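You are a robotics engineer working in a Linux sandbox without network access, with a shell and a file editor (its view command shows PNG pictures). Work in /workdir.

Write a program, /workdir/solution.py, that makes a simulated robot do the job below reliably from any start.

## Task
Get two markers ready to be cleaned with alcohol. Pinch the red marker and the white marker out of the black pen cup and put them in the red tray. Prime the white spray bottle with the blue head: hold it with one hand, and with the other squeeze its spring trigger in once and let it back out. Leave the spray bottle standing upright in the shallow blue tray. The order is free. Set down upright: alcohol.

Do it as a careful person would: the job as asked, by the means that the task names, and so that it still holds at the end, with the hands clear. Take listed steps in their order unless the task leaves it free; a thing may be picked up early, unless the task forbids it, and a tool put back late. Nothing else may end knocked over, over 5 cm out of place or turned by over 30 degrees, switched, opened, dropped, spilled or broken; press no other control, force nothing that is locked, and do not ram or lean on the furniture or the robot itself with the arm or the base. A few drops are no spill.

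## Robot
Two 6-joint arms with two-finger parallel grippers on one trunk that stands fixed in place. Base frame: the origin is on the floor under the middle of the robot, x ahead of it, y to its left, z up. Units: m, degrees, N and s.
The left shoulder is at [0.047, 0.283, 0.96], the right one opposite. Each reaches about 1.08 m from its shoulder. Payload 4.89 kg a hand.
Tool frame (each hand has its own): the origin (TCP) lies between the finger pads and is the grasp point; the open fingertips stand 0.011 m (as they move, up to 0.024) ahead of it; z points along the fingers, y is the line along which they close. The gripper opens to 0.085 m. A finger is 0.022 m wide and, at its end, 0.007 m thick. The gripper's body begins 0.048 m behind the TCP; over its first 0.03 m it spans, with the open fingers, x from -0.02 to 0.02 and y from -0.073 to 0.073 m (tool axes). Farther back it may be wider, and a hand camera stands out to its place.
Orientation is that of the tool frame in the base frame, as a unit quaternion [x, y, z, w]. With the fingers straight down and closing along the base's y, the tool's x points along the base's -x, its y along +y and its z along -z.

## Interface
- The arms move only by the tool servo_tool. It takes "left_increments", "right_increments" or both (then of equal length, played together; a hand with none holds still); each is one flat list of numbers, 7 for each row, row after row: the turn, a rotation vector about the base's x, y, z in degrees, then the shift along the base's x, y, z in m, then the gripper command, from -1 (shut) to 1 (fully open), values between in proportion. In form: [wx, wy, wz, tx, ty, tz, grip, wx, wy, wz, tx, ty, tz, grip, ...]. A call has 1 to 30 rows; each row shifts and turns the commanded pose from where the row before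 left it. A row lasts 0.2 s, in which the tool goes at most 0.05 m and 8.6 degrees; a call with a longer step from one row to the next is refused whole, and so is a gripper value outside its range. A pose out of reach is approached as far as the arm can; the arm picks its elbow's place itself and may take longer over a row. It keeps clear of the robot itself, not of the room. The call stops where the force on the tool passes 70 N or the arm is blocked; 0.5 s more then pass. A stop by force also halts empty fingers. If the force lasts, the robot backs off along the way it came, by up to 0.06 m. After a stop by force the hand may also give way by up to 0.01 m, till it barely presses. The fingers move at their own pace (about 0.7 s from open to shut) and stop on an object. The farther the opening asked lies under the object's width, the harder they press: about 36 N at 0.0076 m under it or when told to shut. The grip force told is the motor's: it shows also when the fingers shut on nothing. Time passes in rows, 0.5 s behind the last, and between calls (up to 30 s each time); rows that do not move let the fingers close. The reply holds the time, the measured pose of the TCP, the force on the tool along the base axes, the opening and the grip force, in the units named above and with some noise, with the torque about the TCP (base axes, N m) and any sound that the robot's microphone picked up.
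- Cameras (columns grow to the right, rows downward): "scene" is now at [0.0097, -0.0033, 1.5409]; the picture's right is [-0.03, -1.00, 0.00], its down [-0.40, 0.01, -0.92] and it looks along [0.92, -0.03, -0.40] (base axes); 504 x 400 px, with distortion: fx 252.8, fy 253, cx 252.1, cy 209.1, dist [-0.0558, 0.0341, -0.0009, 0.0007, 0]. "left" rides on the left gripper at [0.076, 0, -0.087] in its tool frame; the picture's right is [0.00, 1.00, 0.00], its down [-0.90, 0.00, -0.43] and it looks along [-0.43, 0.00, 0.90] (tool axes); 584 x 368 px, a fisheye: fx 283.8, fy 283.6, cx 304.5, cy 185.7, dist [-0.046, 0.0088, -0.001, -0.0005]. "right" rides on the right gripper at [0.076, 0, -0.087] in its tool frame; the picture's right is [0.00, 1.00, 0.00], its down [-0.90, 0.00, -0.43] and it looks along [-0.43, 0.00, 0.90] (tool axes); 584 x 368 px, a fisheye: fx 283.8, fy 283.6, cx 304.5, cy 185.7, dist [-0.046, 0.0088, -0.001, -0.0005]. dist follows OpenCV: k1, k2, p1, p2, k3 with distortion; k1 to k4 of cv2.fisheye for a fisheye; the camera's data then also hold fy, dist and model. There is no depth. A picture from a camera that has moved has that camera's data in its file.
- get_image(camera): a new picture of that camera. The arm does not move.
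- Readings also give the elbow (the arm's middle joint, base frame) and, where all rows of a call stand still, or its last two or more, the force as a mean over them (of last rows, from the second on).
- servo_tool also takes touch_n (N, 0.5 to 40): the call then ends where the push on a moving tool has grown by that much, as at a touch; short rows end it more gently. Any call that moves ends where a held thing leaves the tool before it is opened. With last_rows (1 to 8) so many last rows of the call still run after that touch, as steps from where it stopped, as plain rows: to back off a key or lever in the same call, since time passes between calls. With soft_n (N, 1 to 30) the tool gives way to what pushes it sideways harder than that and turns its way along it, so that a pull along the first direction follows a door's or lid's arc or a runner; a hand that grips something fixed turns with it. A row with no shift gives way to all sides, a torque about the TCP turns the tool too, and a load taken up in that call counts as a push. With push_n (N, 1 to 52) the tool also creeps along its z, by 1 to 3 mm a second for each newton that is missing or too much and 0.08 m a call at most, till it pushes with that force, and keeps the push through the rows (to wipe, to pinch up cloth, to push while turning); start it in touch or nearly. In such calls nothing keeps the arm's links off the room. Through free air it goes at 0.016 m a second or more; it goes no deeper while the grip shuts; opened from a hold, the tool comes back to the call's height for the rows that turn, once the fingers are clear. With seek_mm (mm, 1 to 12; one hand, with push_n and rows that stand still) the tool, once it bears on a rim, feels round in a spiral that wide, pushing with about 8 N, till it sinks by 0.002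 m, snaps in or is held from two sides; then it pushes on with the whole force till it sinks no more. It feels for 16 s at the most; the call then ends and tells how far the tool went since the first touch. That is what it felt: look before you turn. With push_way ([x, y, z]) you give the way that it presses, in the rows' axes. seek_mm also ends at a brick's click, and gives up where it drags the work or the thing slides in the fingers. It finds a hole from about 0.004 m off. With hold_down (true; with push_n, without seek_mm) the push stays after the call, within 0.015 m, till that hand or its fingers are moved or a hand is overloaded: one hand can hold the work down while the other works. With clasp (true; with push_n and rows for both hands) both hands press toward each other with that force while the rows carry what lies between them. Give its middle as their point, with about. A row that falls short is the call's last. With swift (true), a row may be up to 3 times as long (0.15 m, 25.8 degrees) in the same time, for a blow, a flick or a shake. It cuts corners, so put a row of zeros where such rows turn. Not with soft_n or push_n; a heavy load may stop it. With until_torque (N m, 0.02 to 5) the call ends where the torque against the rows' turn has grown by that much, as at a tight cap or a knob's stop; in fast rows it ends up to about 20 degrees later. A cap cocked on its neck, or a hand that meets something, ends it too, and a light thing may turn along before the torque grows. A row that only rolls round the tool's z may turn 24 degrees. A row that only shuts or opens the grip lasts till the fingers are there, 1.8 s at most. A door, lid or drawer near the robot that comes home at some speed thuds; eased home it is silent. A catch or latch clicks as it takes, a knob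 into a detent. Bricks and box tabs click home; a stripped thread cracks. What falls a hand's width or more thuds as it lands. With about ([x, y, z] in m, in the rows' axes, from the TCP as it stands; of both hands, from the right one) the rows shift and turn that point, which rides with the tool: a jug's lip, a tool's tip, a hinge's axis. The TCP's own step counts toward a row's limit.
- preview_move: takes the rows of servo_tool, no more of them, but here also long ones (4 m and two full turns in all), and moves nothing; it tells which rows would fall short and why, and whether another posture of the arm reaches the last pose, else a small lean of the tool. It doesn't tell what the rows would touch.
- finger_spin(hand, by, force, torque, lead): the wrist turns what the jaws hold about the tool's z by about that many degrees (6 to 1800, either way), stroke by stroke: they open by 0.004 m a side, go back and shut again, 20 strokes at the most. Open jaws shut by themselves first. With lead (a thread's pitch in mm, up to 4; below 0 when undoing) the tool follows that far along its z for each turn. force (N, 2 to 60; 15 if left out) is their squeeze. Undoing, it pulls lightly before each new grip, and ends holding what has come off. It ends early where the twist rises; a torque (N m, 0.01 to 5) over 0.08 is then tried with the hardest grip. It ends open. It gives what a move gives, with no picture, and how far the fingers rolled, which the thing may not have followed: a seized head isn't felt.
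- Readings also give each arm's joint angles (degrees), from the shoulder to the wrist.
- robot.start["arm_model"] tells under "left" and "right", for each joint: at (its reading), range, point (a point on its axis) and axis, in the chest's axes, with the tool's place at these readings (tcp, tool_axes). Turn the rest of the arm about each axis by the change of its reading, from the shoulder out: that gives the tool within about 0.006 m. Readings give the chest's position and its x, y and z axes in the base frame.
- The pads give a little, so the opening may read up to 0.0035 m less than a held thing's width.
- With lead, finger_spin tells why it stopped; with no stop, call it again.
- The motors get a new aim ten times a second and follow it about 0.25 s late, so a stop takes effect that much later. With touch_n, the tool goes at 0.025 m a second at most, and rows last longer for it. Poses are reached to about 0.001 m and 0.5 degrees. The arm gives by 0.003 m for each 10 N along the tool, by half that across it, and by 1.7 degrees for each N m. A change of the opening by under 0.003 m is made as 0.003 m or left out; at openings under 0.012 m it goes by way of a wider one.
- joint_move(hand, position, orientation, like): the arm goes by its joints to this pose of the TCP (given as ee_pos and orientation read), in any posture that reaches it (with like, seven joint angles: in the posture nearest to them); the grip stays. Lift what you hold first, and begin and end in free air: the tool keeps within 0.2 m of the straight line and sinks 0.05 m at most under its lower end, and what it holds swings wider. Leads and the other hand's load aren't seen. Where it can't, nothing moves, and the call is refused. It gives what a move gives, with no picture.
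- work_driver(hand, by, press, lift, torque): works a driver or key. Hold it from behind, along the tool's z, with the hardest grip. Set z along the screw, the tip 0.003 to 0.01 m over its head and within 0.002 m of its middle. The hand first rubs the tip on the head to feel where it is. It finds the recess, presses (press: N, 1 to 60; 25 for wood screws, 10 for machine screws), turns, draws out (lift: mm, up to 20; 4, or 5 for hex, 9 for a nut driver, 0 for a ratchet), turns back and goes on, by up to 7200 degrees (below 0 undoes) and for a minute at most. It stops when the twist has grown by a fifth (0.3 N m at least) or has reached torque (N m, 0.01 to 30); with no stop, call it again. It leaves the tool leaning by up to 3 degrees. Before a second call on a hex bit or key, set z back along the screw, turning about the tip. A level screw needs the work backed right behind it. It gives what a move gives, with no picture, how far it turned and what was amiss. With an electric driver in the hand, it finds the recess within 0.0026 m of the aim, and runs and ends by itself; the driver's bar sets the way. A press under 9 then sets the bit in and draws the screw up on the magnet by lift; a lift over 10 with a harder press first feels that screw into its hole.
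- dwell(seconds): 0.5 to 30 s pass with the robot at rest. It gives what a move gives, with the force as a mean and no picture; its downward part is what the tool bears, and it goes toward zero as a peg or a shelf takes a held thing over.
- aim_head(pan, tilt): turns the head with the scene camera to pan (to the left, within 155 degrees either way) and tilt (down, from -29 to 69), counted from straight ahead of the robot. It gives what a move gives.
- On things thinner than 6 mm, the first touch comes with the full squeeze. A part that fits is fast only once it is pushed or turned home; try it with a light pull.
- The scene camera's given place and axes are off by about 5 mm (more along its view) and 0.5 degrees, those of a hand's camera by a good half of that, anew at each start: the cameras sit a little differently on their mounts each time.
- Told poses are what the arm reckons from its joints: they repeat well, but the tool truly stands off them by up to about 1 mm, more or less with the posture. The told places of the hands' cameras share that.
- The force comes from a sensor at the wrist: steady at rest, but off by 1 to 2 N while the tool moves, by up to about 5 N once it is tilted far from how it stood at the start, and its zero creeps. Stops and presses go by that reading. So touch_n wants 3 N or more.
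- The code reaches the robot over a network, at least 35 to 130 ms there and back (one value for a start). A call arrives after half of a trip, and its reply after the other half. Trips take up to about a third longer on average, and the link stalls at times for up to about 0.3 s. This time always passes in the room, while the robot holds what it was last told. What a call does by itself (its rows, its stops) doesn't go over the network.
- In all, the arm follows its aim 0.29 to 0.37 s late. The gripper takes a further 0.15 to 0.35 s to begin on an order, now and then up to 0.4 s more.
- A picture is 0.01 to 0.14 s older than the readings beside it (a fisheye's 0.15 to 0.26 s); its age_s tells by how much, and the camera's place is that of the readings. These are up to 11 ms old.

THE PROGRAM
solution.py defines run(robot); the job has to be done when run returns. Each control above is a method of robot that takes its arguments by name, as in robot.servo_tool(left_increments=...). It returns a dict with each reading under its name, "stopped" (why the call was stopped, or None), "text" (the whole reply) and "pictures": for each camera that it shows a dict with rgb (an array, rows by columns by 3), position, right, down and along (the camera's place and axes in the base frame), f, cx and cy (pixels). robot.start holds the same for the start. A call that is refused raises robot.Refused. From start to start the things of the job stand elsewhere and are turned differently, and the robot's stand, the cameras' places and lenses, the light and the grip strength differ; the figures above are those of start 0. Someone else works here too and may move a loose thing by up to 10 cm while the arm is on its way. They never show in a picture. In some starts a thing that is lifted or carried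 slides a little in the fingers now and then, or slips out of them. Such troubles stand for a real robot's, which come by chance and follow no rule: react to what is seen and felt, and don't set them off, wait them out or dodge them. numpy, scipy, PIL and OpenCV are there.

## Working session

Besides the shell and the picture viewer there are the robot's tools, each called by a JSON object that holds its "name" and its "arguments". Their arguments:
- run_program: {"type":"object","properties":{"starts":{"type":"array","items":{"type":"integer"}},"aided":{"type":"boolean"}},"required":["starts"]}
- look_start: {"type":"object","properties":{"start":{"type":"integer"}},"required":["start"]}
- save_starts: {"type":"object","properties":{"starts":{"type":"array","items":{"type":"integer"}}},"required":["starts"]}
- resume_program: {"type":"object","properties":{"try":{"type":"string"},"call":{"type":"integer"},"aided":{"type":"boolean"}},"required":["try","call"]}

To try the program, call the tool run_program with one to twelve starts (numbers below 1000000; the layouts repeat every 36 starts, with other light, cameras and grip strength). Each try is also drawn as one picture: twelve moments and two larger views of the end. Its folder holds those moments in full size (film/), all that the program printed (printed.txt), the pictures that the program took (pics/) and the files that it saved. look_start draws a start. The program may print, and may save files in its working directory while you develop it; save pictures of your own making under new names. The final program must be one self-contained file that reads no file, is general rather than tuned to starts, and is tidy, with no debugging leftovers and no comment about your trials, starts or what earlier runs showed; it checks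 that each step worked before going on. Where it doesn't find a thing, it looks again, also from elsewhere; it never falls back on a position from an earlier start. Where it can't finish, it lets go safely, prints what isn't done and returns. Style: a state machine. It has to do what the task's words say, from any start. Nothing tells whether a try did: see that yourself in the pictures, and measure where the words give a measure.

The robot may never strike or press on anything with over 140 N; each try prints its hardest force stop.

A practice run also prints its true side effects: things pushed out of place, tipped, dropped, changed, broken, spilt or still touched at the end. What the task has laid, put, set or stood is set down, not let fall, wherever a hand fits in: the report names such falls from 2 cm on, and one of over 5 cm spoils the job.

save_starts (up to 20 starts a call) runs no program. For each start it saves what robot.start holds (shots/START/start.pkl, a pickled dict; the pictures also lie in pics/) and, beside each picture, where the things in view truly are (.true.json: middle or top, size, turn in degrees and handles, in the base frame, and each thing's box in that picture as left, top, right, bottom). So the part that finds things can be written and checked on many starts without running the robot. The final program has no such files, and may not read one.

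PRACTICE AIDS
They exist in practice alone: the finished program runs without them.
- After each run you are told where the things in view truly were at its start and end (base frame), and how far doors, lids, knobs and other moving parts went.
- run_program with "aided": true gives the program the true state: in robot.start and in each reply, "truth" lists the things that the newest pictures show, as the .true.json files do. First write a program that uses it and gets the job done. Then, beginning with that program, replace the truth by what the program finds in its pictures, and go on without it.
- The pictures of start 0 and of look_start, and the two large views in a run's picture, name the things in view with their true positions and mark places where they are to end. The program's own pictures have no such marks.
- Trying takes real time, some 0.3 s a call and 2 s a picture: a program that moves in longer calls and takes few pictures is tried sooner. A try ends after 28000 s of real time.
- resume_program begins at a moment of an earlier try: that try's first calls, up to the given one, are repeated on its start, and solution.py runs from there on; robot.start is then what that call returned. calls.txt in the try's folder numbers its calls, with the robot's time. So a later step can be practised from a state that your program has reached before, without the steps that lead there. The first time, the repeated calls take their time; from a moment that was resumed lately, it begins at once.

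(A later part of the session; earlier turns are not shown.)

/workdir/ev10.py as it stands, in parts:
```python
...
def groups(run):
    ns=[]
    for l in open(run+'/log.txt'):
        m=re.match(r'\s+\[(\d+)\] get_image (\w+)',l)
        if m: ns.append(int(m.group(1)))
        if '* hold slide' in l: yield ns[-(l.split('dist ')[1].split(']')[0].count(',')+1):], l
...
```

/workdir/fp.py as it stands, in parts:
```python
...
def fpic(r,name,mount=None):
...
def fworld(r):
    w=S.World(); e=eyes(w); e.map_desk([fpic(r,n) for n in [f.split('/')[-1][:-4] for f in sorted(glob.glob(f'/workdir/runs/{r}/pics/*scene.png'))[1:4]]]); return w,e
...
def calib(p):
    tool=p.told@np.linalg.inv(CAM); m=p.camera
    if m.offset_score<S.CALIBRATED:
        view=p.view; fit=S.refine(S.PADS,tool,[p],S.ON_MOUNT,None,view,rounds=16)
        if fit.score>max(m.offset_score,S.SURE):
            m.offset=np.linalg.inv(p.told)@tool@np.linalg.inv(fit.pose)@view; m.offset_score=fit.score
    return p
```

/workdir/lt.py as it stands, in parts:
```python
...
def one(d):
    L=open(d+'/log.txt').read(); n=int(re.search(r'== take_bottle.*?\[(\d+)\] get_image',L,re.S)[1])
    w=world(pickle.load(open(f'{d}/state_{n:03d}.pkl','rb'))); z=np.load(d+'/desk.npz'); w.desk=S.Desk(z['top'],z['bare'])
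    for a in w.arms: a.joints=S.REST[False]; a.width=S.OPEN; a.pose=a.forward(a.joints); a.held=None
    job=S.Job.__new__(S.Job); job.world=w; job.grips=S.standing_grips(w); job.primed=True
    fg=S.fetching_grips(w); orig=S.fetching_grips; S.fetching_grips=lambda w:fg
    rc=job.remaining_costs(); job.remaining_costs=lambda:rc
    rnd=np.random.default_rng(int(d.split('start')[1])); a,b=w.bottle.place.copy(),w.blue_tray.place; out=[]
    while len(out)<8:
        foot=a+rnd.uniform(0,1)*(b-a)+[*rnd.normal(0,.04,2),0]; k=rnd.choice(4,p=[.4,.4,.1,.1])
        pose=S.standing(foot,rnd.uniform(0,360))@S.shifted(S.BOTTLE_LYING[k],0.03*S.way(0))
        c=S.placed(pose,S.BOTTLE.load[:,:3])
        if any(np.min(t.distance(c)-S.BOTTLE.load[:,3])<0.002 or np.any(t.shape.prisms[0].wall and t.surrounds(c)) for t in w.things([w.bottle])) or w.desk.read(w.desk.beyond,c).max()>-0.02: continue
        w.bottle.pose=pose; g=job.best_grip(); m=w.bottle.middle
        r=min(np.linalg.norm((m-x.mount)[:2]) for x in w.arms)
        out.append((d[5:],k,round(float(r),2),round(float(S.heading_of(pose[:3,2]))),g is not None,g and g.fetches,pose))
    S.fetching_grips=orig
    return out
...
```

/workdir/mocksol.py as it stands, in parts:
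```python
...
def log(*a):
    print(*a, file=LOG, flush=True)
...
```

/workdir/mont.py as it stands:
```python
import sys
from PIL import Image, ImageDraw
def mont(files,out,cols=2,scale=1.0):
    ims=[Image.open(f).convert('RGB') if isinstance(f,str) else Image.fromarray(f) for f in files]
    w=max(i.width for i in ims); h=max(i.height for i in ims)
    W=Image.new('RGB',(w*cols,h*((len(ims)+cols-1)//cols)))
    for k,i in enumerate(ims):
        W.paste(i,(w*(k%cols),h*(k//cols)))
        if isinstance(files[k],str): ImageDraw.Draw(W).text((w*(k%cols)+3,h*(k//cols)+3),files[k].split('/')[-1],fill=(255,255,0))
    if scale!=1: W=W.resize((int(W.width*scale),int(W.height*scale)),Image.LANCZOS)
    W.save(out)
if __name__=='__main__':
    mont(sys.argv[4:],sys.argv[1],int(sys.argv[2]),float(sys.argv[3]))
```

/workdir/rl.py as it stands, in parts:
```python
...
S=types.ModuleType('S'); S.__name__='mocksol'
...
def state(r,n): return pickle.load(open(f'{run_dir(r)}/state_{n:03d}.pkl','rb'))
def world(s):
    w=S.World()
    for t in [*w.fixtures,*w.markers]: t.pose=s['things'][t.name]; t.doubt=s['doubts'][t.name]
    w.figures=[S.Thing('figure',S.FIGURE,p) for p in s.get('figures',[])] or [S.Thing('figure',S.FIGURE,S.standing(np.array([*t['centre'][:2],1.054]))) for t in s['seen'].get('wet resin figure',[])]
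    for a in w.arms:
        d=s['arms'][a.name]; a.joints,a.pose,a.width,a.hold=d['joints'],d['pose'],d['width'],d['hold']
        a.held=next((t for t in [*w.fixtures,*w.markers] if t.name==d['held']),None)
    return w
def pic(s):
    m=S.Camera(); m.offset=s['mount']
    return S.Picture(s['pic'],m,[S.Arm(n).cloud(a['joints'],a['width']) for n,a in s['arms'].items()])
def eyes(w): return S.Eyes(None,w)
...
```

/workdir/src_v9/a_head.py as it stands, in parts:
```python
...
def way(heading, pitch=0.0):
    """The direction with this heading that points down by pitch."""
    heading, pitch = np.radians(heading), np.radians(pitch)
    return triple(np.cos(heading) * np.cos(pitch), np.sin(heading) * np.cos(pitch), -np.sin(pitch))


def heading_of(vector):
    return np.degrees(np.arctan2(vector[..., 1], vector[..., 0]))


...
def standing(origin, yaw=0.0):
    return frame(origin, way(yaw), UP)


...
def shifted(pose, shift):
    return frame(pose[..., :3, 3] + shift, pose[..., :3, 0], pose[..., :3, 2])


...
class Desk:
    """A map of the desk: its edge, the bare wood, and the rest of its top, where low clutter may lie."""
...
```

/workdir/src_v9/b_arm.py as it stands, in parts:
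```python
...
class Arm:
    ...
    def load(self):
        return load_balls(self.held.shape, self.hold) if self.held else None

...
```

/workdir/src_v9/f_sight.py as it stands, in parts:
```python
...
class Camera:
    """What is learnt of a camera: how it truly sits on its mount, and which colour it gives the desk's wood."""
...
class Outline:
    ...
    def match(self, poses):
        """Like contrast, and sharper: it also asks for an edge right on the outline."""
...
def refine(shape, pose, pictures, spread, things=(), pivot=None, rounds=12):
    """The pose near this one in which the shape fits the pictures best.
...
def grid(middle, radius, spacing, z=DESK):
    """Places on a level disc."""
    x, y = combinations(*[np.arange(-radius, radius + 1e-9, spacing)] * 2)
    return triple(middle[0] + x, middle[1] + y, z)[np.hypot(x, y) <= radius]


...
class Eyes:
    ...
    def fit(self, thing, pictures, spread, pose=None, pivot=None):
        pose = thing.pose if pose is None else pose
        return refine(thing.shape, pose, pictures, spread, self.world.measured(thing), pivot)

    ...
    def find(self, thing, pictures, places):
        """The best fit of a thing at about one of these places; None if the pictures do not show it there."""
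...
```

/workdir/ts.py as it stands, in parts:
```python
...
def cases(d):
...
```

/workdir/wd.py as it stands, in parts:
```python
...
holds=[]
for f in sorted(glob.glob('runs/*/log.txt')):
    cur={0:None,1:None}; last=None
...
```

{"name": "run_program", "arguments": {"starts": [159,160,161,162,163,164,165,166,167,168,169,170]}}

```text
start 159: the program ran to its end; ended at 563 s after 185 calls; force stops 0; side effects: none; picture: runs/047_start159/film.png
truly, at the start (base frame, m): alcohol sprayer middle [0.755, -0.086, 1.156], turned 56.0 degrees; alcohol sprayer trigger middle [0.738, -0.11, 1.217], turned to -0.0 degrees (shut 0.0, open 20.0); marker pen middle [0.774, 0.18, 1.129], turned 0.0 degrees; red tray middle [0.688, 0.432, 1.067], turned 87.0 degrees; marker pen middle [0.753, 0.192, 1.129], turned 0.0 degrees; pen cup middle [0.76, 0.18, 1.097], turned 0.0 degrees
truly, at the end (base frame, m): alcohol sprayer middle [0.9, -0.276, 1.16], turned -102.0 degrees; alcohol sprayer trigger middle [0.907, -0.246, 1.221], turned to -0.0 degrees (shut 0.0, open 20.0); drip tray top [0.907, -0.286, 1.054], turned -12.0 degrees; marker pen middle [0.676, 0.433, 1.061], turned -1.0 degrees; red tray middle [0.688, 0.432, 1.067], turned 88.0 degrees; marker pen middle [0.71, 0.433, 1.061], turned 176.0 degrees
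truly, parts that move: alcohol sprayer trigger turns from 0 (shut) to 20 (open) degrees: -0 at the start, -0 to 20 on the way, -0 at the end
Both markers lie in the red tray, and the primed spray bottle stands in the blue tray.

start 160: the program ran to its end; ended at 1451 s after 467 calls; force stops 0; side effects: none; picture: runs/047_start160/film.png
truly, at the start (base frame, m): alcohol sprayer middle [0.683, 0.094, 1.156], turned -23.0 degrees; alcohol sprayer trigger middle [0.656, 0.105, 1.217], turned to -0.0 degrees (shut 0.0, open 20.0); marker pen middle [0.824, 0.18, 1.129], turned 0.0 degrees; red tray middle [0.671, 0.449, 1.067], turned -78.0 degrees; marker pen middle [0.803, 0.192, 1.129], turned 0.0 degrees
truly, at the end (base frame, m): alcohol sprayer middle [0.85, -0.415, 1.16], turned -113.0 degrees; alcohol sprayer trigger middle [0.861, -0.387, 1.221], turned to -0.0 degrees (shut 0.0, open 20.0); drip tray top [0.851, -0.426, 1.054], turned -31.0 degrees; marker pen middle [0.693, 0.453, 1.061], turned -168.0 degrees; red tray middle [0.671, 0.449, 1.067], turned -78.0 degrees; marker pen middle [0.65, 0.446, 1.061], turned -169.0 degrees
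truly, parts that move: alcohol sprayer trigger turns from 0 (shut) to 20 (open) degrees: -0 at the start, -0 to 20 on the way, -0 at the end
LAY_MARKER: the red marker slipped out of the left hand
PINCH_MARKER: the red marker slipped out of the left hand
STAND_BOTTLE: the blue tray is not where it was
STAND_BOTTLE: the blue tray is not where it was
STAND_BOTTLE: the blue tray is not where it was
STAND_BOTTLE: the blue tray is not where it was
STAND_BOTTLE: the blue tray is not where it was
Both markers lie in the red tray, and the primed spray bottle stands in the blue tray.

start 161: the program ran to its end; ended at 441 s after 149 calls; force stops 0; side effects: none; picture: runs/047_start161/film.png
truly, at the start (base frame, m): alcohol sprayer middle [0.812, -0.146, 1.156], turned 53.0 degrees; alcohol sprayer trigger middle [0.795, -0.17, 1.217], turned to -0.0 degrees (shut 0.0, open 20.0); drip tray top [0.844, -0.405, 1.054], turned -101.0 degrees; marker pen middle [0.774, 0.18, 1.129], turned 0.0 degrees; red tray middle [0.872, 0.534, 1.067], turned 136.0 degrees; marker pen middle [0.753, 0.192, 1.129], turned 0.0 degrees; pen cup middle [0.76, 0.18, 1.097], turned 0.0 degrees
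truly, at the end (base frame, m): alcohol sprayer middle [0.837, -0.393, 1.16], turned -11.0 degrees; alcohol sprayer trigger middle [0.808, -0.388, 1.221], turned to -0.0 degrees (shut 0.0, open 20.0); drip tray top [0.844, -0.405, 1.054], turned -101.0 degrees; marker pen middle [0.889, 0.554, 1.061], turned -135.0 degrees; red tray middle [0.872, 0.534, 1.067], turned 136.0 degrees; marker pen middle [0.861, 0.524, 1.061], turned -135.0 degrees
truly, parts that move: alcohol sprayer trigger turns from 0 (shut) to 20 (open) degrees: -0 at the start, -0 to 20 on the way, -0 at the end
Both markers lie in the red tray, and the primed spray bottle stands in the blue tray.

start 162: the program ran to its end; ended at 475 s after 151 calls; force stops 0; side effects: none; picture: runs/047_start162/film.png
truly, at the start (base frame, m): alcohol sprayer middle [0.724, -0.047, 1.156], turned -177.0 degrees; drip tray top [0.646, -0.238, 1.054], turned -24.0 degrees; marker pen middle [0.774, 0.13, 1.129], turned 0.0 degrees; red tray middle [0.709, 0.357, 1.067], turned 109.0 degrees; marker pen middle [0.753, 0.142, 1.129], turned 0.0 degrees; wet resin figure middle [0.591, -0.214, 1.08], turned 156.0 degrees; drip tray middle [0.646, -0.238, 1.062], turned -24.0 degrees; wet resin figure middle [0.683, -0.254, 1.08], turned 156.0 degrees
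truly, at the end (base frame, m): alcohol sprayer middle [0.654, -0.211, 1.16], turned -128.0 degrees; alcohol sprayer trigger middle [0.672, -0.187, 1.221], turned to -0.0 degrees (shut 0.0, open 20.0); drip tray top [0.646, -0.238, 1.054], turned -24.0 degrees; marker pen middle [0.722, 0.36, 1.061], turned 17.0 degrees; red tray middle [0.709, 0.357, 1.067], turned 109.0 degrees; marker pen middle [0.692, 0.349, 1.061], turned 18.0 degrees
truly, parts that move: alcohol sprayer trigger turns from 0 (shut) to 20 (open) degrees: -0 at the start, -0 to 20 on the way, -0 at the end
Both markers lie in the red tray, and the primed spray bottle stands in the blue tray.

start 163: the program ran to its end; ended at 552 s after 179 calls; force stops 0; side effects: none; picture: runs/047_start163/film.png
truly, at the start (base frame, m): alcohol sprayer middle [1.007, -0.018, 1.156], turned -131.0 degrees; alcohol sprayer trigger middle [1.027, 0.005, 1.217], turned to -0.0 degrees (shut 0.0, open 20.0); drip tray top [0.772, -0.464, 1.054], turned -105.0 degrees; marker pen middle [0.874, 0.13, 1.129], turned 0.0 degrees; red tray middle [0.834, 0.388, 1.067], turned 44.0 degrees; marker pen middle [0.853, 0.142, 1.129], turned 0.0 degrees
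truly, at the end (base frame, m): alcohol sprayer middle [0.778, -0.459, 1.16], turned 157.0 degrees; alcohol sprayer trigger middle [0.805, -0.471, 1.221], turned to -0.0 degrees (shut 0.0, open 20.0); drip tray top [0.772, -0.464, 1.054], turned -105.0 degrees; marker pen middle [0.819, 0.399, 1.061], turned 135.0 degrees; red tray middle [0.834, 0.388, 1.067], turned 44.0 degrees; marker pen middle [0.846, 0.372, 1.061], turned -47.0 degrees
truly, parts that move: alcohol sprayer trigger turns from 0 (shut) to 20 (open) degrees: -0 at the start, -0 to 20 on the way, -0 at the end
Both markers lie in the red tray, and the primed spray bottle stands in the blue tray.

start 164: the program ran to its end; ended at 533 s after 171 calls; force stops 0; side effects: none; picture: runs/047_start164/film.png
truly, at the start (base frame, m): alcohol sprayer middle [1.035, -0.126, 1.156], turned -151.0 degrees; alcohol sprayer trigger middle [1.061, -0.111, 1.217], turned to -0.0 degrees (shut 0.0, open 20.0); drip tray top [0.731, -0.311, 1.054], turned -124.0 degrees; marker pen middle [0.774, 0.08, 1.129], turned 0.0 degrees; red tray middle [0.6, 0.414, 1.067], turned -18.0 degrees; marker pen middle [0.753, 0.092, 1.129], turned 0.0 degrees
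truly, at the end (base frame, m): alcohol sprayer middle [0.747, -0.305, 1.16], turned 155.0 degrees; alcohol sprayer trigger middle [0.774, -0.318, 1.221], turned to -0.0 degrees (shut 0.0, open 20.0); drip tray top [0.731, -0.311, 1.054], turned -124.0 degrees; marker pen middle [0.608, 0.435, 1.061], turned 69.0 degrees; red tray middle [0.6, 0.414, 1.067], turned -18.0 degrees; marker pen middle [0.597, 0.397, 1.061], turned -109.0 degrees
truly, parts that move: alcohol sprayer trigger turns from 0 (shut) to 20 (open) degrees: -0 at the start, -0 to 20 on the way, -0 at the end
Both markers lie in the red tray, and the primed spray bottle stands in the blue tray.

start 165: the program ran to its end; ended at 539 s after 178 calls; force stops 0; side effects: none; picture: runs/047_start165/film.png
truly, at the start (base frame, m): alcohol sprayer middle [0.831, -0.131, 1.156], turned -80.0 degrees; alcohol sprayer trigger middle [0.826, -0.101, 1.217], turned to -0.0 degrees (shut 0.0, open 20.0); drip tray top [0.842, -0.423, 1.054], turned 130.0 degrees; marker pen middle [0.874, 0.13, 1.129], turned 0.0 degrees; red tray middle [0.727, 0.476, 1.067], turned 173.0 degrees; marker pen middle [0.853, 0.142, 1.129], turned 0.0 degrees
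truly, at the end (base frame, m): alcohol sprayer middle [0.858, -0.425, 1.16], turned -147.0 degrees; alcohol sprayer trigger middle [0.883, -0.409, 1.221], turned to -0.0 degrees (shut 0.0, open 20.0); drip tray top [0.842, -0.423, 1.054], turned 130.0 degrees; marker pen middle [0.728, 0.454, 1.061], turned -98.0 degrees; red tray middle [0.727, 0.476, 1.067], turned 173.0 degrees; marker pen middle [0.731, 0.493, 1.061], turned -99.0 degrees
truly, parts that move: alcohol sprayer trigger turns from 0 (shut) to 20 (open) degrees: -0 at the start, -0 to 20 on the way, -0 at the end
Both markers lie in the red tray, and the primed spray bottle stands in the blue tray.

start 166: the program ran to its end; ended at 517 s after 176 calls; force stops 0; side effects: none; picture: runs/047_start166/film.png
truly, at the start (base frame, m): alcohol sprayer middle [0.96, -0.013, 1.156], turned 46.0 degrees; alcohol sprayer trigger middle [0.939, -0.034, 1.217], turned to -0.0 degrees (shut 0.0, open 20.0); marker pen middle [0.824, 0.18, 1.129], turned 0.0 degrees; red tray middle [0.833, 0.41, 1.067], turned 33.0 degrees; marker pen middle [0.803, 0.192, 1.129], turned 0.0 degrees
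truly, at the end (base frame, m): alcohol sprayer middle [0.808, -0.351, 1.16], turned 12.0 degrees; alcohol sprayer trigger middle [0.779, -0.357, 1.221], turned to -0.0 degrees (shut 0.0, open 20.0); drip tray top [0.818, -0.358, 1.054], turned -86.0 degrees; marker pen middle [0.824, 0.423, 1.061], turned 124.0 degrees; red tray middle [0.833, 0.41, 1.067], turned 33.0 degrees; marker pen middle [0.845, 0.39, 1.061], turned -59.0 degrees
truly, parts that move: alcohol sprayer trigger turns from 0 (shut) to 20 (open) degrees: -0 at the start, -0 to 20 on the way, -0 at the end
Both markers lie in the red tray, and the primed spray bottle stands in the blue tray.

start 167: the program ran to its end; ended at 575 s after 182 calls; force stops 0; side effects: none; picture: runs/047_start167/film.png
truly, at the start (base frame, m): alcohol sprayer middle [0.847, -0.05, 1.156], turned 131.0 degrees; alcohol sprayer trigger middle [0.866, -0.073, 1.217], turned to -0.0 degrees (shut 0.0, open 20.0); drip tray top [0.819, -0.372, 1.054], turned 39.0 degrees; marker pen middle [0.824, 0.18, 1.129], turned 0.0 degrees; red tray middle [0.849, 0.525, 1.067], turned 80.0 degrees; marker pen middle [0.803, 0.192, 1.129], turned 0.0 degrees
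truly, at the end (base frame, m): alcohol sprayer middle [0.815, -0.383, 1.16], turned 137.0 degrees; alcohol sprayer trigger middle [0.837, -0.404, 1.221], turned to -0.0 degrees (shut 0.0, open 20.0); drip tray top [0.819, -0.372, 1.054], turned 39.0 degrees; marker pen middle [0.873, 0.521, 1.061], turned 173.0 degrees; red tray middle [0.849, 0.525, 1.067], turned 80.0 degrees; marker pen middle [0.833, 0.525, 1.061], turned -10.0 degrees
truly, parts that move: alcohol sprayer trigger turns from 0 (shut) to 20 (open) degrees: -0 at the start, -0 to 20 on the way, -0 at the end
Both markers lie in the red tray, and the primed spray bottle stands in the blue tray.

start 168: the program ran to its end; ended at 419 s after 145 calls; force stops 0; side effects: none; picture: runs/047_start168/film.png
truly, at the start (base frame, m): alcohol sprayer middle [0.92, -0.061, 1.156], turned -164.0 degrees; drip tray top [0.692, -0.036, 1.054], turned -12.0 degrees; marker pen middle [0.824, 0.13, 1.129], turned 0.0 degrees; red tray middle [0.633, 0.29, 1.067], turned 73.0 degrees; marker pen middle [0.803, 0.142, 1.129], turned 0.0 degrees; wet resin figure middle [0.633, -0.023, 1.08], turned 168.0 degrees
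truly, at the end (base frame, m): alcohol sprayer middle [0.677, -0.047, 1.16], turned -120.0 degrees; alcohol sprayer trigger middle [0.692, -0.021, 1.221], turned to -0.0 degrees (shut 0.0, open 20.0); drip tray top [0.692, -0.036, 1.054], turned -13.0 degrees; marker pen middle [0.609, 0.296, 1.061], turned -19.0 degrees; red tray middle [0.633, 0.29, 1.067], turned 73.0 degrees; marker pen middle [0.654, 0.283, 1.061], turned -17.0 degrees
truly, parts that move: alcohol sprayer trigger turns from 0 (shut) to 20 (open) degrees: -0 at the start, -0 to 20 on the way, -0 at the end
Both markers lie in the red tray, and the primed spray bottle stands in the blue tray.

start 169: the program ran to its end; ended at 527 s after 180 calls; force stops 0; side effects: none; picture: runs/047_start169/film.png
truly, at the start (base frame, m): alcohol sprayer middle [0.78, -0.178, 1.156], turned -112.0 degrees; alcohol sprayer trigger middle [0.791, -0.151, 1.217], turned to -0.0 degrees (shut 0.0, open 20.0); drip tray top [0.8, -0.379, 1.054], turned -87.0 degrees; marker pen middle [0.774, 0.13, 1.129], turned 0.0 degrees; red tray middle [0.707, 0.391, 1.067], turned 134.0 degrees; marker pen middle [0.753, 0.142, 1.129], turned 0.0 degrees; pen cup middle [0.76, 0.13, 1.097], turned 0.0 degrees
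truly, at the end (base frame, m): alcohol sprayer middle [0.807, -0.369, 1.16], turned 175.0 degrees; alcohol sprayer trigger middle [0.837, -0.372, 1.221], turned to -0.0 degrees (shut 0.0, open 20.0); drip tray top [0.8, -0.379, 1.054], turned -87.0 degrees; marker pen middle [0.715, 0.399, 1.061], turned -138.0 degrees; red tray middle [0.707, 0.391, 1.067], turned 134.0 degrees; marker pen middle [0.691, 0.373, 1.061], turned 46.0 degrees
truly, parts that move: alcohol sprayer trigger turns from 0 (shut) to 20 (open) degrees: -0 at the start, -0 to 20 on the way, -0 at the end
Both markers lie in the red tray, and the primed spray bottle stands in the blue tray.

start 170: the program ran to its end; ended at 517 s after 179 calls; force stops 0; side effects: none; picture: runs/047_start170/film.png
truly, at the start (base frame, m): alcohol sprayer middle [0.942, -0.104, 1.156], turned -41.0 degrees; alcohol sprayer trigger middle [0.919, -0.085, 1.217], turned to -0.0 degrees (shut 0.0, open 20.0); marker pen middle [0.874, 0.08, 1.129], turned 0.0 degrees; red tray middle [0.859, 0.366, 1.067], turned -105.0 degrees; marker pen middle [0.853, 0.092, 1.129], turned 0.0 degrees
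truly, at the end (base frame, m): alcohol sprayer middle [0.956, -0.276, 1.16], turned -23.0 degrees; alcohol sprayer trigger middle [0.929, -0.265, 1.221], turned to -0.0 degrees (shut 0.0, open 20.0); drip tray top [0.977, -0.3, 1.054], turned -143.0 degrees; marker pen middle [0.885, 0.36, 1.061], turned 166.0 degrees; red tray middle [0.859, 0.366, 1.067], turned -105.0 degrees; marker pen middle [0.844, 0.37, 1.061], turned -17.0 degrees
truly, parts that move: alcohol sprayer trigger turns from 0 (shut) to 20 (open) degrees: -0 at the start, -0 to 20 on the way, -0 at the end
Both markers lie in the red tray, and the primed spray bottle stands in the blue tray.
```

View /workdir/runs/047_start160/film.png

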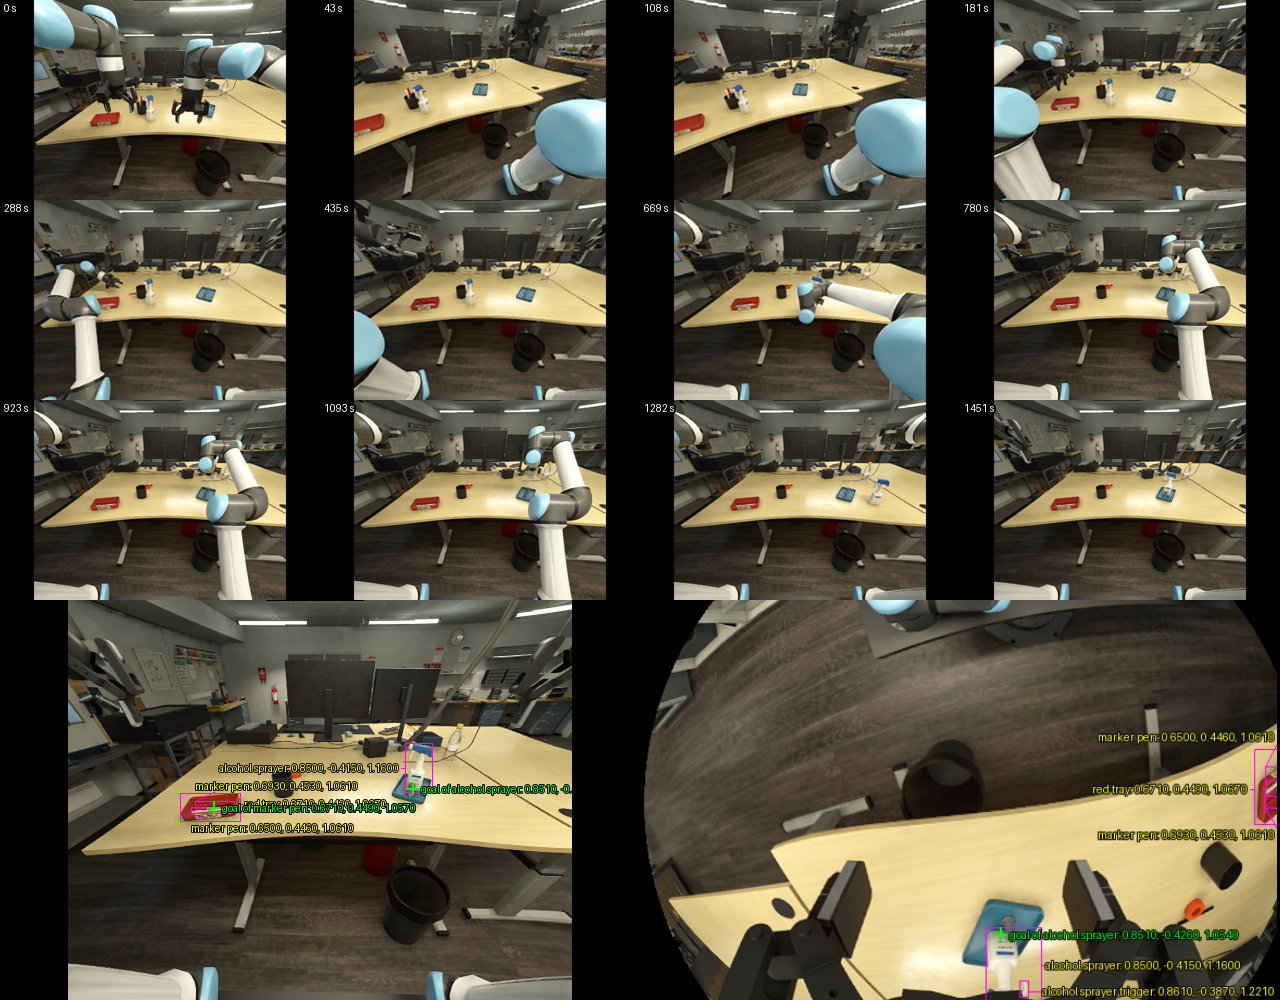

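```bash
cd /workdir && ls runs/047_start160/pics | grep png | sed 's/.png//' | tr '\n' ' '; echo; python3 - <<'E'
import json,glob
for f in sorted(glob.glob('/workdir/runs/047_start160/pics/*.json'))[70:]:
    d=json.load(open(f)); print(f.split('/')[-1][:-5],[round(x,2) for x in d['position']],[round(x,2) for x in d['along']])
E
```

```text
000_left 000_right 000_scene 005_scene 007_scene 009_scene 012_right 014_right 019_right 023_left 026_left 030_left 033_left 036_left 038_left 042_right 045_right 049_right 055_left 066_right 067_left 078_scene 081_left 084_left 086_left 089_left 091_left 095_left 100_left 114_scene 117_left 119_left 122_left 124_left 126_left 129_left 135_left 144_scene 147_left 149_left 151_left 155_left 165_right 166_left 176_scene 179_left 181_left 183_left 189_left 199_right 200_left 209_right 210_left 221_scene 223_right 225_right 230_right 235_right 243_left 244_right 248_scene 250_left 251_right 264_scene 266_right 268_right 272_right 274_right 278_right 280_right 285_right 293_left 294_right 298_scene 300_left 301_right 312_scene 314_right 318_right 321_right 324_right 327_right 330_right 335_right 342_left 343_right 348_scene 350_left 351_right 363_scene 365_right 367_right 371_right 374_right 376_right 378_right 384_right 391_left 392_right 394_left 398_left 399_right 403_scene 405_left 406_right 417_scene 419_right 421_right 425_right 428_right 430_right 433_right 439_right 446_left 447_right 451_scene 453_left 454_right 465_scene 467_right 469_right 473_right 477_left 481_left 485_left 488_right 495_left 496_right 506_scene 508_right 510_right 514_right 
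285_right [0.59, -0.07, 1.25] [0.7, -0.2, -0.69]
293_left [0.84, 0.19, 1.4] [-0.0, -0.98, -0.19]
294_right [0.79, -0.38, 1.33] [0.57, -0.45, -0.69]
298_scene [0.01, 0.0, 1.52] [0.82, 0.01, -0.57]
300_left [0.68, 0.17, 1.46] [0.26, -0.95, -0.19]
301_right [0.79, -0.38, 1.39] [0.57, -0.45, -0.69]
312_scene [0.0, 0.0, 1.52] [0.82, 0.01, -0.57]
314_right [0.48, -0.15, 1.31] [0.71, 0.0, -0.71]
318_right [0.64, -0.36, 1.31] [0.24, 0.87, -0.42]
321_right [0.59, 0.04, 1.31] [0.39, -0.67, -0.63]
324_right [0.75, -0.28, 1.27] [0.35, -0.61, -0.71]
327_right [0.77, -0.51, 1.3] [0.13, 0.22, -0.97]
330_right [0.55, -0.41, 1.25] [0.9, 0.0, -0.43]
335_right [0.55, -0.15, 1.25] [0.73, -0.01, -0.69]
342_left [0.84, 0.05, 1.36] [-0.0, -0.98, -0.19]
343_right [0.79, -0.38, 1.33] [0.57, -0.44, -0.69]
348_scene [0.01, 0.0, 1.52] [0.82, 0.01, -0.57]
350_left [0.69, 0.17, 1.46] [0.26, -0.95, -0.19]
351_right [0.79, -0.38, 1.39] [0.57, -0.44, -0.69]
363_scene [0.0, 0.0, 1.52] [0.82, 0.01, -0.57]
365_right [0.58, -0.27, 1.31] [0.5, 0.5, -0.71]
367_right [0.52, -0.11, 1.31] [0.71, 0.0, -0.71]
371_right [0.74, -0.33, 1.31] [-0.0, 0.71, -0.7]
374_right [0.75, -0.33, 1.3] [0.4, -0.4, -0.82]
376_right [0.75, -0.55, 1.27] [0.35, 0.62, -0.7]
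378_right [0.53, -0.34, 1.2] [0.93, -0.25, -0.26]
384_right [0.59, -0.07, 1.25] [0.69, -0.21, -0.69]
391_left [0.69, 0.17, 1.41] [0.25, -0.95, -0.19]
392_right [0.79, -0.39, 1.33] [0.63, -0.36, -0.69]
394_left [0.85, 0.05, 1.36] [-0.0, -0.98, -0.19]
398_left [0.85, 0.05, 1.37] [-0.0, -0.98, -0.19]
399_right [0.78, -0.39, 1.37] [0.62, -0.37, -0.69]
403_scene [0.01, 0.0, 1.52] [0.82, 0.01, -0.57]
405_left [0.84, 0.19, 1.46] [0.0, -0.98, -0.19]
406_right [0.78, -0.39, 1.43] [0.62, -0.37, -0.69]
417_scene [0.0, 0.0, 1.52] [0.82, 0.01, -0.57]
419_right [0.58, -0.23, 1.31] [0.5, 0.5, -0.71]
421_right [0.48, -0.07, 1.23] [0.8, 0.0, -0.6]
425_right [0.59, -0.03, 1.38] [0.68, -0.19, -0.71]
428_right [0.79, -0.26, 1.27] [0.18, -0.69, -0.7]
430_right [0.75, -0.5, 1.3] [0.4, 0.4, -0.82]
433_right [0.76, -0.65, 1.17] [0.26, 0.96, -0.05]
439_right [0.56, -0.06, 1.23] [0.81, -0.06, -0.58]
446_left [0.84, 0.19, 1.41] [0.0, -0.98, -0.19]
447_right [0.77, -0.38, 1.32] [0.7, -0.41, -0.58]
451_scene [0.01, 0.0, 1.52] [0.82, 0.01, -0.57]
453_left [0.54, 0.11, 1.46] [0.45, -0.78, -0.42]
454_right [0.77, -0.38, 1.38] [0.7, -0.41, -0.58]
465_scene [0.0, 0.0, 1.52] [0.82, 0.01, -0.57]
467_right [0.48, -0.59, 1.32] [0.71, 0.0, -0.7]
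469_right [0.47, -0.36, 1.25] [0.64, -0.64, -0.42]
473_right [0.6, -0.76, 1.35] [0.29, 0.5, -0.82]
477_left [0.65, -0.11, 1.3] [0.35, -0.61, -0.71]
481_left [0.83, 0.0, 1.17] [-0.0, -1.0, -0.09]
485_left [0.73, -0.25, 1.33] [0.21, -0.36, -0.91]
488_right [0.52, -0.55, 1.2] [0.88, -0.22, -0.43]
495_left [0.72, 0.03, 1.37] [0.26, -0.96, -0.09]
496_right [0.76, -0.38, 1.31] [0.83, -0.36, -0.43]
506_scene [0.0, 0.0, 1.52] [0.82, 0.01, -0.57]
508_right [0.58, -0.34, 1.36] [0.69, -0.19, -0.7]
510_right [0.62, -0.54, 1.23] [0.78, 0.45, -0.43]
514_right [0.79, -0.51, 1.41] [0.13, 0.23, -0.96]
```

```bash
cd /workdir && P=runs/047_start160/pics; python3 mont.py /tmp/m160.png 3 0.9 $P/243_left.png $P/293_left.png $P/342_left.png $P/391_left.png $P/446_left.png $P/495_left.png; cat > /tmp/t160.py <<'E'
import sys; sys.path.insert(0,'/workdir')
from fp import *
r='047_start160'
w,e=fworld(r)
cams={'left':S.Camera(),'right':S.Camera()}
pose=S.standing(np.array([0.851,-0.426,S.DESK]),-31.)
for n in ['023_left','026_left','030_left','033_left']: calib(fpic(r,n,cams['left']))
for names in (['012_right','014_right','019_right'],['274_right','278_right','280_right'],['243_left'],['293_left'],['342_left'],['391_left'],['398_left'],['446_left'],['495_left'],['244_right'],['294_right'],['343_right'],['392_right'],['447_right'],['496_right']):
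    pics=[calib(fpic(r,n,cams[n.split('_')[1]])) if len(names)>1 else fpic(r,n,cams[n.split('_')[1]]) for n in names]
    f=S.refine(w.blue_tray.shape,pose,pics,S.FLAT,[])
    print(names,round(f.score,2),round(f.shown,2),f.pose[:2,3].round(4),round(float(S.heading_of(f.pose[:3,0])),1))
E
python3 /tmp/t160.py
```

```text
['012_right', '014_right', '019_right'] 0.52 0.26 [ 0.856 -0.438] -29.6
['274_right', '278_right', '280_right'] 0.52 1.0 [ 0.85  -0.425] -31.0
['243_left'] 0.36 1.0 [ 0.852 -0.422] -31.6
['293_left'] 0.35 1.0 [ 0.846 -0.427] -33.7
['342_left'] 0.36 1.0 [ 0.851 -0.42 ] -31.4
['391_left'] 0.35 1.0 [ 0.857 -0.445] -32.9
['398_left'] 0.35 1.0 [ 0.851 -0.418] -31.8
['446_left'] 0.32 1.0 [ 0.854 -0.415] -29.4
['495_left'] 0.37 0.95 [ 0.846 -0.416] -31.8
['244_right'] 0.36 0.36 [ 0.807 -0.402] -29.5
['294_right'] 0.31 0.41 [ 0.8   -0.395] -31.0
['343_right'] 0.24 0.45 [ 0.818 -0.406] -31.4
['392_right'] 0.35 0.53 [ 0.848 -0.425] -30.7
['447_right'] 0.41 0.42 [ 0.827 -0.413] -29.2
['496_right'] 0.25 0.41 [ 0.859 -0.434] -26.1
```

View /tmp/m160.png

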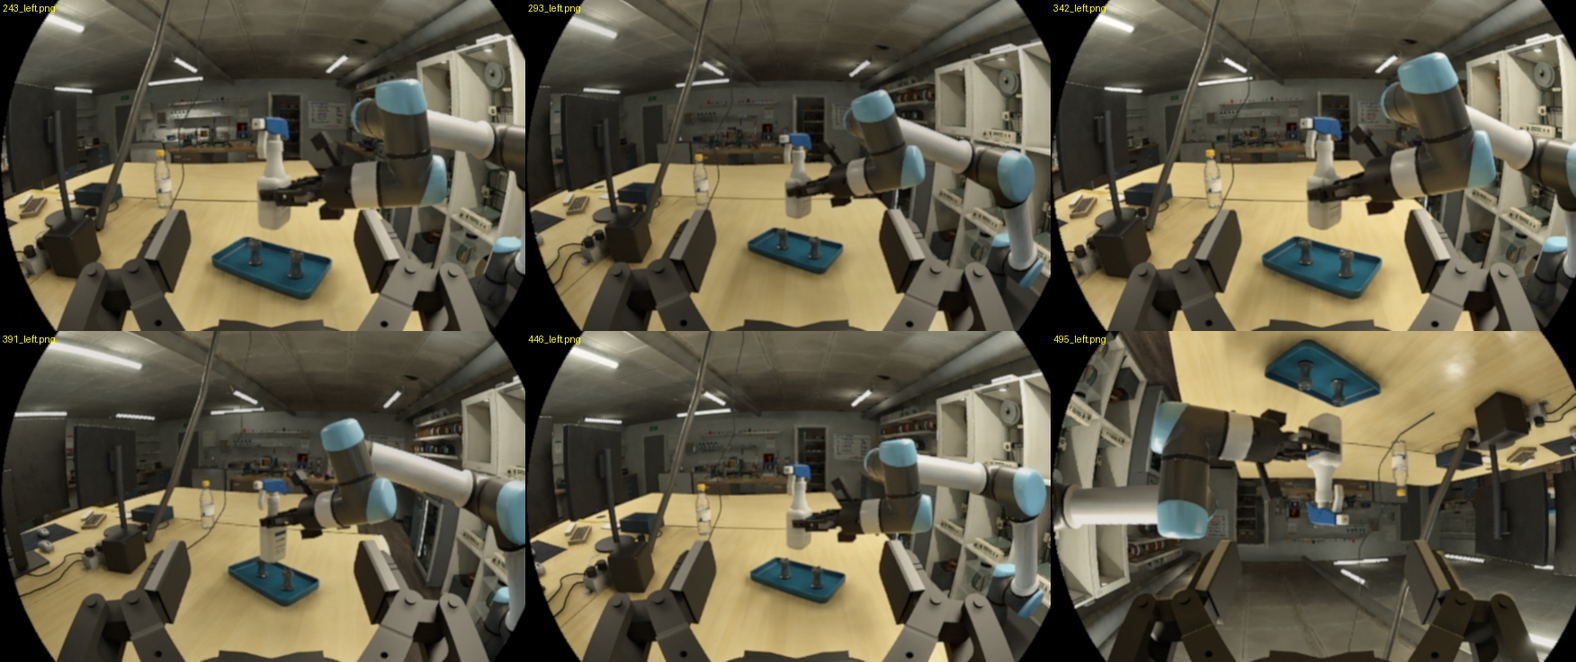

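```bash
cd /workdir && cat rl.py | head -40; cat dev/watch.py | head -80; ls runs | sed 's/_.*//' | uniq -c | tr '\n' ' '; grep -n "PLAIN\|\.score\b" src/*.py | grep -v "fit.score\|swung\|slid.score" 
```

```text
"""replay lab for the dev build's state files"""
import glob, pickle, re, types, numpy as np, cv2
from mont import mont
S=types.ModuleType('S'); S.__name__='mocksol'
exec(compile(''.join(open(f'/workdir/{f}.py').read() for f in ['src/a_head','src/b_arm','src/c_world','src/d_plan','src/e_drive','src/f_sight','dev/logged']),'S','exec'),S.__dict__)
np.set_printoptions(precision=3,suppress=True,linewidth=200)
def run_dir(r): return glob.glob(f'/workdir/runs/{r}')[0]
def state(r,n): return pickle.load(open(f'{run_dir(r)}/state_{n:03d}.pkl','rb'))
def world(s):
    w=S.World()
    for t in [*w.fixtures,*w.markers]: t.pose=s['things'][t.name]; t.doubt=s['doubts'][t.name]
    w.figures=[S.Thing('figure',S.FIGURE,p) for p in s.get('figures',[])] or [S.Thing('figure',S.FIGURE,S.standing(np.array([*t['centre'][:2],1.054]))) for t in s['seen'].get('wet resin figure',[])]
    for a in w.arms:
        d=s['arms'][a.name]; a.joints,a.pose,a.width,a.hold=d['joints'],d['pose'],d['width'],d['hold']
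        a.held=next((t for t in [*w.fixtures,*w.markers] if t.name==d['held']),None)
    return w
def pic(s):
    m=S.Camera(); m.offset=s['mount']
    return S.Picture(s['pic'],m,[S.Arm(n).cloud(a['joints'],a['width']) for n,a in s['arms'].items()])
def eyes(w): return S.Eyes(None,w)
def draw(p,shape,pose,things=(),im=None,col=(0,255,0),scale=1):
    im=cv2.resize(np.clip(p.rgb,0,255).astype(np.uint8),None,fx=scale,fy=scale,interpolation=cv2.INTER_CUBIC) if im is None else im
    for part in shape.parts:
        o=S.Outline(p,part,pose,things)
        if len(o.probes):
            for u in p.project(S.placed(pose,o.probes[:,2:4].mean(1))): cv2.circle(im,tuple(np.rint((u+0.5)*scale-0.5).astype(int).tolist()),1,col,-1)
    return im
def crop(p,shape,pose,things=(),size=400,extra=(),zoom=1.4):
    uv=p.project(S.placed(pose,shape.corners)); uv=uv[uv[:,0]!=-9]; c=(uv.max(0)+uv.min(0))/2; h=max((uv.max(0)-uv.min(0)).max()/2*zoom,20)
    sc=size/2/h; im=draw(p,shape,pose,things,scale=sc)
    for sh,po,col in extra: draw(p,sh,po,things,im,col,sc)
    return cv2.getRectSubPix(im,(size,size),tuple(((c+0.5)*sc).tolist()))
def raw(s): return np.asarray(s['pic']['rgb'],np.uint8)
# ---- development only: what the eyes measure, against the truth where it is told
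def true_of(seen, thing, w):
    if not seen: return None
    try:
        def foot(t, z=DESK): return standing(np.array([*t["centre"][:2], z]), t["yaw"])
        if thing.shape is BOTTLE: return true_bottle(seen)
        if thing is w.red_tray: return foot(seen["red tray"][0])
        if thing is w.blue_tray: return foot(seen["drip tray"][0])
        if thing is w.cup: return standing(foot(seen["pen cup"][0])[:3, 3])
        t = min(seen["marker pen" if "marker" in thing.name else "wet resin figure"], key=lambda t: np.linalg.norm(t["centre"] - thing.place))
        if "marker" in thing.name: return shifted(thing.pose, np.array(t["centre"]) - thing.place)
        return foot(t, DESK + TRAY_FLOOR)
    except Exception as e: return None
_Eyes = Eyes
class Eyes(_Eyes):
    def tell(s, what, thing, fit=None):
        if thing.pose is None: return log("  *", what, thing.name, "none")
        t = true_of(s.robot.seen, thing, s.world); e = ""
        if t is not None: e = f"ERR {np.rint(1000 * (thing.place - t[:3, 3])).astype(int).tolist()} off {1000 * thing.shape.offset(thing.pose, t):.0f}"
        log("  *", what, thing.name, thing.place.round(3).tolist(), f"z{thing.pose[:3, 2].round(2).tolist()} y{heading_of(thing.pose[:3, 0]):.0f}", f"{fit.score:.2f}/{fit.shown:.2f}" if fit else "-", e)
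    def shoot(s, camera):
        picture = super().shoot(camera); w = s.world
        pickle.dump(dict(n=s.robot.n, camera=camera, truth=s.robot.truth, pic=s.robot.reply["pictures"][camera], seen=s.robot.seen, mount=picture.camera.offset, figures=[f.pose for f in w.figures],
                         arms={a.name: dict(joints=a.joints, pose=a.pose, width=a.width, held=a.held and a.held.name, hold=a.hold) for a in w.arms},
                         things={t.name: t.pose for t in [*w.fixtures, *w.markers]}, doubts={t.name: t.doubt for t in [*w.fixtures, *w.markers]}), open(f"state_{s.robot.n:03d}.pkl", "wb"))
        return picture
    def map_desk(s, pictures):
        super().map_desk(pictures); d = s.world.desk
        np.savez_compressed("desk.npz", top=d.beyond < 0, bare=d.room > 0)
    def fit(s, *a, **k):
        s.last = super().fit(*a, **k); s.all = getattr(s, "all", []) + [s.last]; return s.last
    def find(s, *a, **k):
        s.found = super().find(*a, **k); return s.found
    def locate(s, thing, pictures): super().locate(thing, pictures); s.tell("locate", thing, s.found)
    def measure(s, thing, pictures):
        super().measure(thing, pictures); s.tell("measure", thing, s.found)
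        if thing is s.world.blue_tray:
            for f in s.world.figures: s.tell("measure", f, s.fit(f, pictures, ROUND))
    def has_moved(s, thing, pictures, tolerance):
        r = super().has_moved(thing, pictures, tolerance)
        if r or tolerance < 0.03: log("  * moved?", thing.name, r, f"{s.last.score:.2f}/{s.last.shown:.2f} d{1000 * apart(s.last.pose, thing.pose)[0]:.0f}")
        return r
    def find_slid(s, arm, own, sides):
        s.all = []; r = super().find_slid(arm, own, sides); pictures = [*sides, own]; k = lambda f: f.score * f.shown ** 0.5; th = copy.copy(arm.held)
        if r is not None: th.pose = r
        s.tell(f"hold slide {1000 * th.shape.offset(th.pose, arm.held.pose):.0f} here {s.all[0].score:.2f} slid {max(s.all[1:6], key=k).score:.2f} swung {max(s.all[6:], key=k).score:.2f} dist {[round(float(np.linalg.norm(p.position - th.middle)), 2) for p in pictures]}", th)
        return r
      1 003       1 004       1 005       3 006       4 007      12 008       1 009      12 010       2 011      12 012      12 013       1 014       6 015      12 016       4 017       1 018       8 019       1 020       1 021       1 022       1 023       8 024      12 025      11 034      12 035       4 036      12 037       1 038       1 039       1 040       1 041      12 042      12 043       1 044       1 045      12 046      12 047 src/a_head.py:212:        self.score, self.misses = 0.0, []  # How well it fitted when measured, and where it was looked for in vain.
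src/f_sight.py:205:BETTER, GONE, FOUND, PLAIN, SURE, CALIBRATED = 0.05, 0.16, 0.25, 0.4, 0.45, 0.6
src/f_sight.py:343:        least = min(PLAIN, 0.7 * thing.score) if thing in self.world.vessels and pictures[0].fisheye else GONE
```

```bash
cd /workdir && cat > /tmp/mv.py <<'E'
import sys; sys.path.insert(0,'/workdir')
from rl import *
import time, os
part=int(sys.argv[1]); rng=np.random.default_rng(part); out=[]
runs=sorted(glob.glob('/workdir/runs/042_*')+glob.glob('/workdir/runs/034_*')+glob.glob('/workdir/runs/036_*'))[part::2]
for d in runs:
    r=os.path.basename(d)
    if not os.path.exists(d+'/log.txt'): continue
    shots=[]; score={}; cases=[]
    for l in open(d+'/log.txt'):
        m=re.match(r'\s+\[(\d+)\] get_image (\w+)',l)
        if m: shots.append((int(m[1]),m[2]))
        m=re.match(r'\s+\* measure (red tray|blue tray|pen cup) .* ([\d.]+)/[\d.]+',l)
        if m: score[m[1]]=float(m[2])
        m=re.match(r'\s+\* moved\? (red tray|blue tray|pen cup) (\w+) ([-\d.]+)/([\d.]+)',l)
        if m and shots[-1][1]!='scene':
            two=shots[-1][0]-shots[-2][0]==1
            if two or m[1]=='pen cup': cases.append((shots[-2][0] if two else shots[-1][0],m[1],score[m[1]],m[2],m[3]))
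    z=np.load(d+'/desk.npz')
    for n,name,sc,was,s0 in cases:
      for blur in (0,1.3):
        s=state(r,n); w=world(s); w.desk=S.Desk(z['top'],z['bare']); e=eyes(w)
        if blur: s['pic']['rgb']=cv2.GaussianBlur(np.asarray(s['pic']['rgb'],np.float32),(0,0),blur)
        p=pic(s); th=next(t for t in w.fixtures if t.name==name); base=th.pose
        for mv in (0,rng.uniform(.02,.04),rng.uniform(.04,.1)):
            ang=rng.uniform(0,360) if rng.random()<.5 else S.heading_of(base[:3,0])+rng.choice([0,90,180,270])+rng.normal()*4
            th.pose=S.shifted(base,mv*S.way(ang))
            f=e.fit(th,[p],S.FLAT); t0=time.time(); rv=e.find(th,[p],S.grid(th.place,S.NEAR,0.005)) if 0.16<f.score<0.45 else None
            out.append(dict(r=r,n=n,name=name,sc=sc,blur=blur,mv=mv,pose=th.pose,f=tuple(f),rv=rv and tuple(rv),cam=p.position,dt=time.time()-t0,s0=s0))
pickle.dump(out,open(f'/tmp/mv{part}.pkl','wb')); print(len(out))
E
export OMP_NUM_THREADS=1; (timeout 560 python3 /tmp/mv.py 0 & timeout 560 python3 /tmp/mv.py 1; wait) 2>&1 | tail
```

```text
456
486
```

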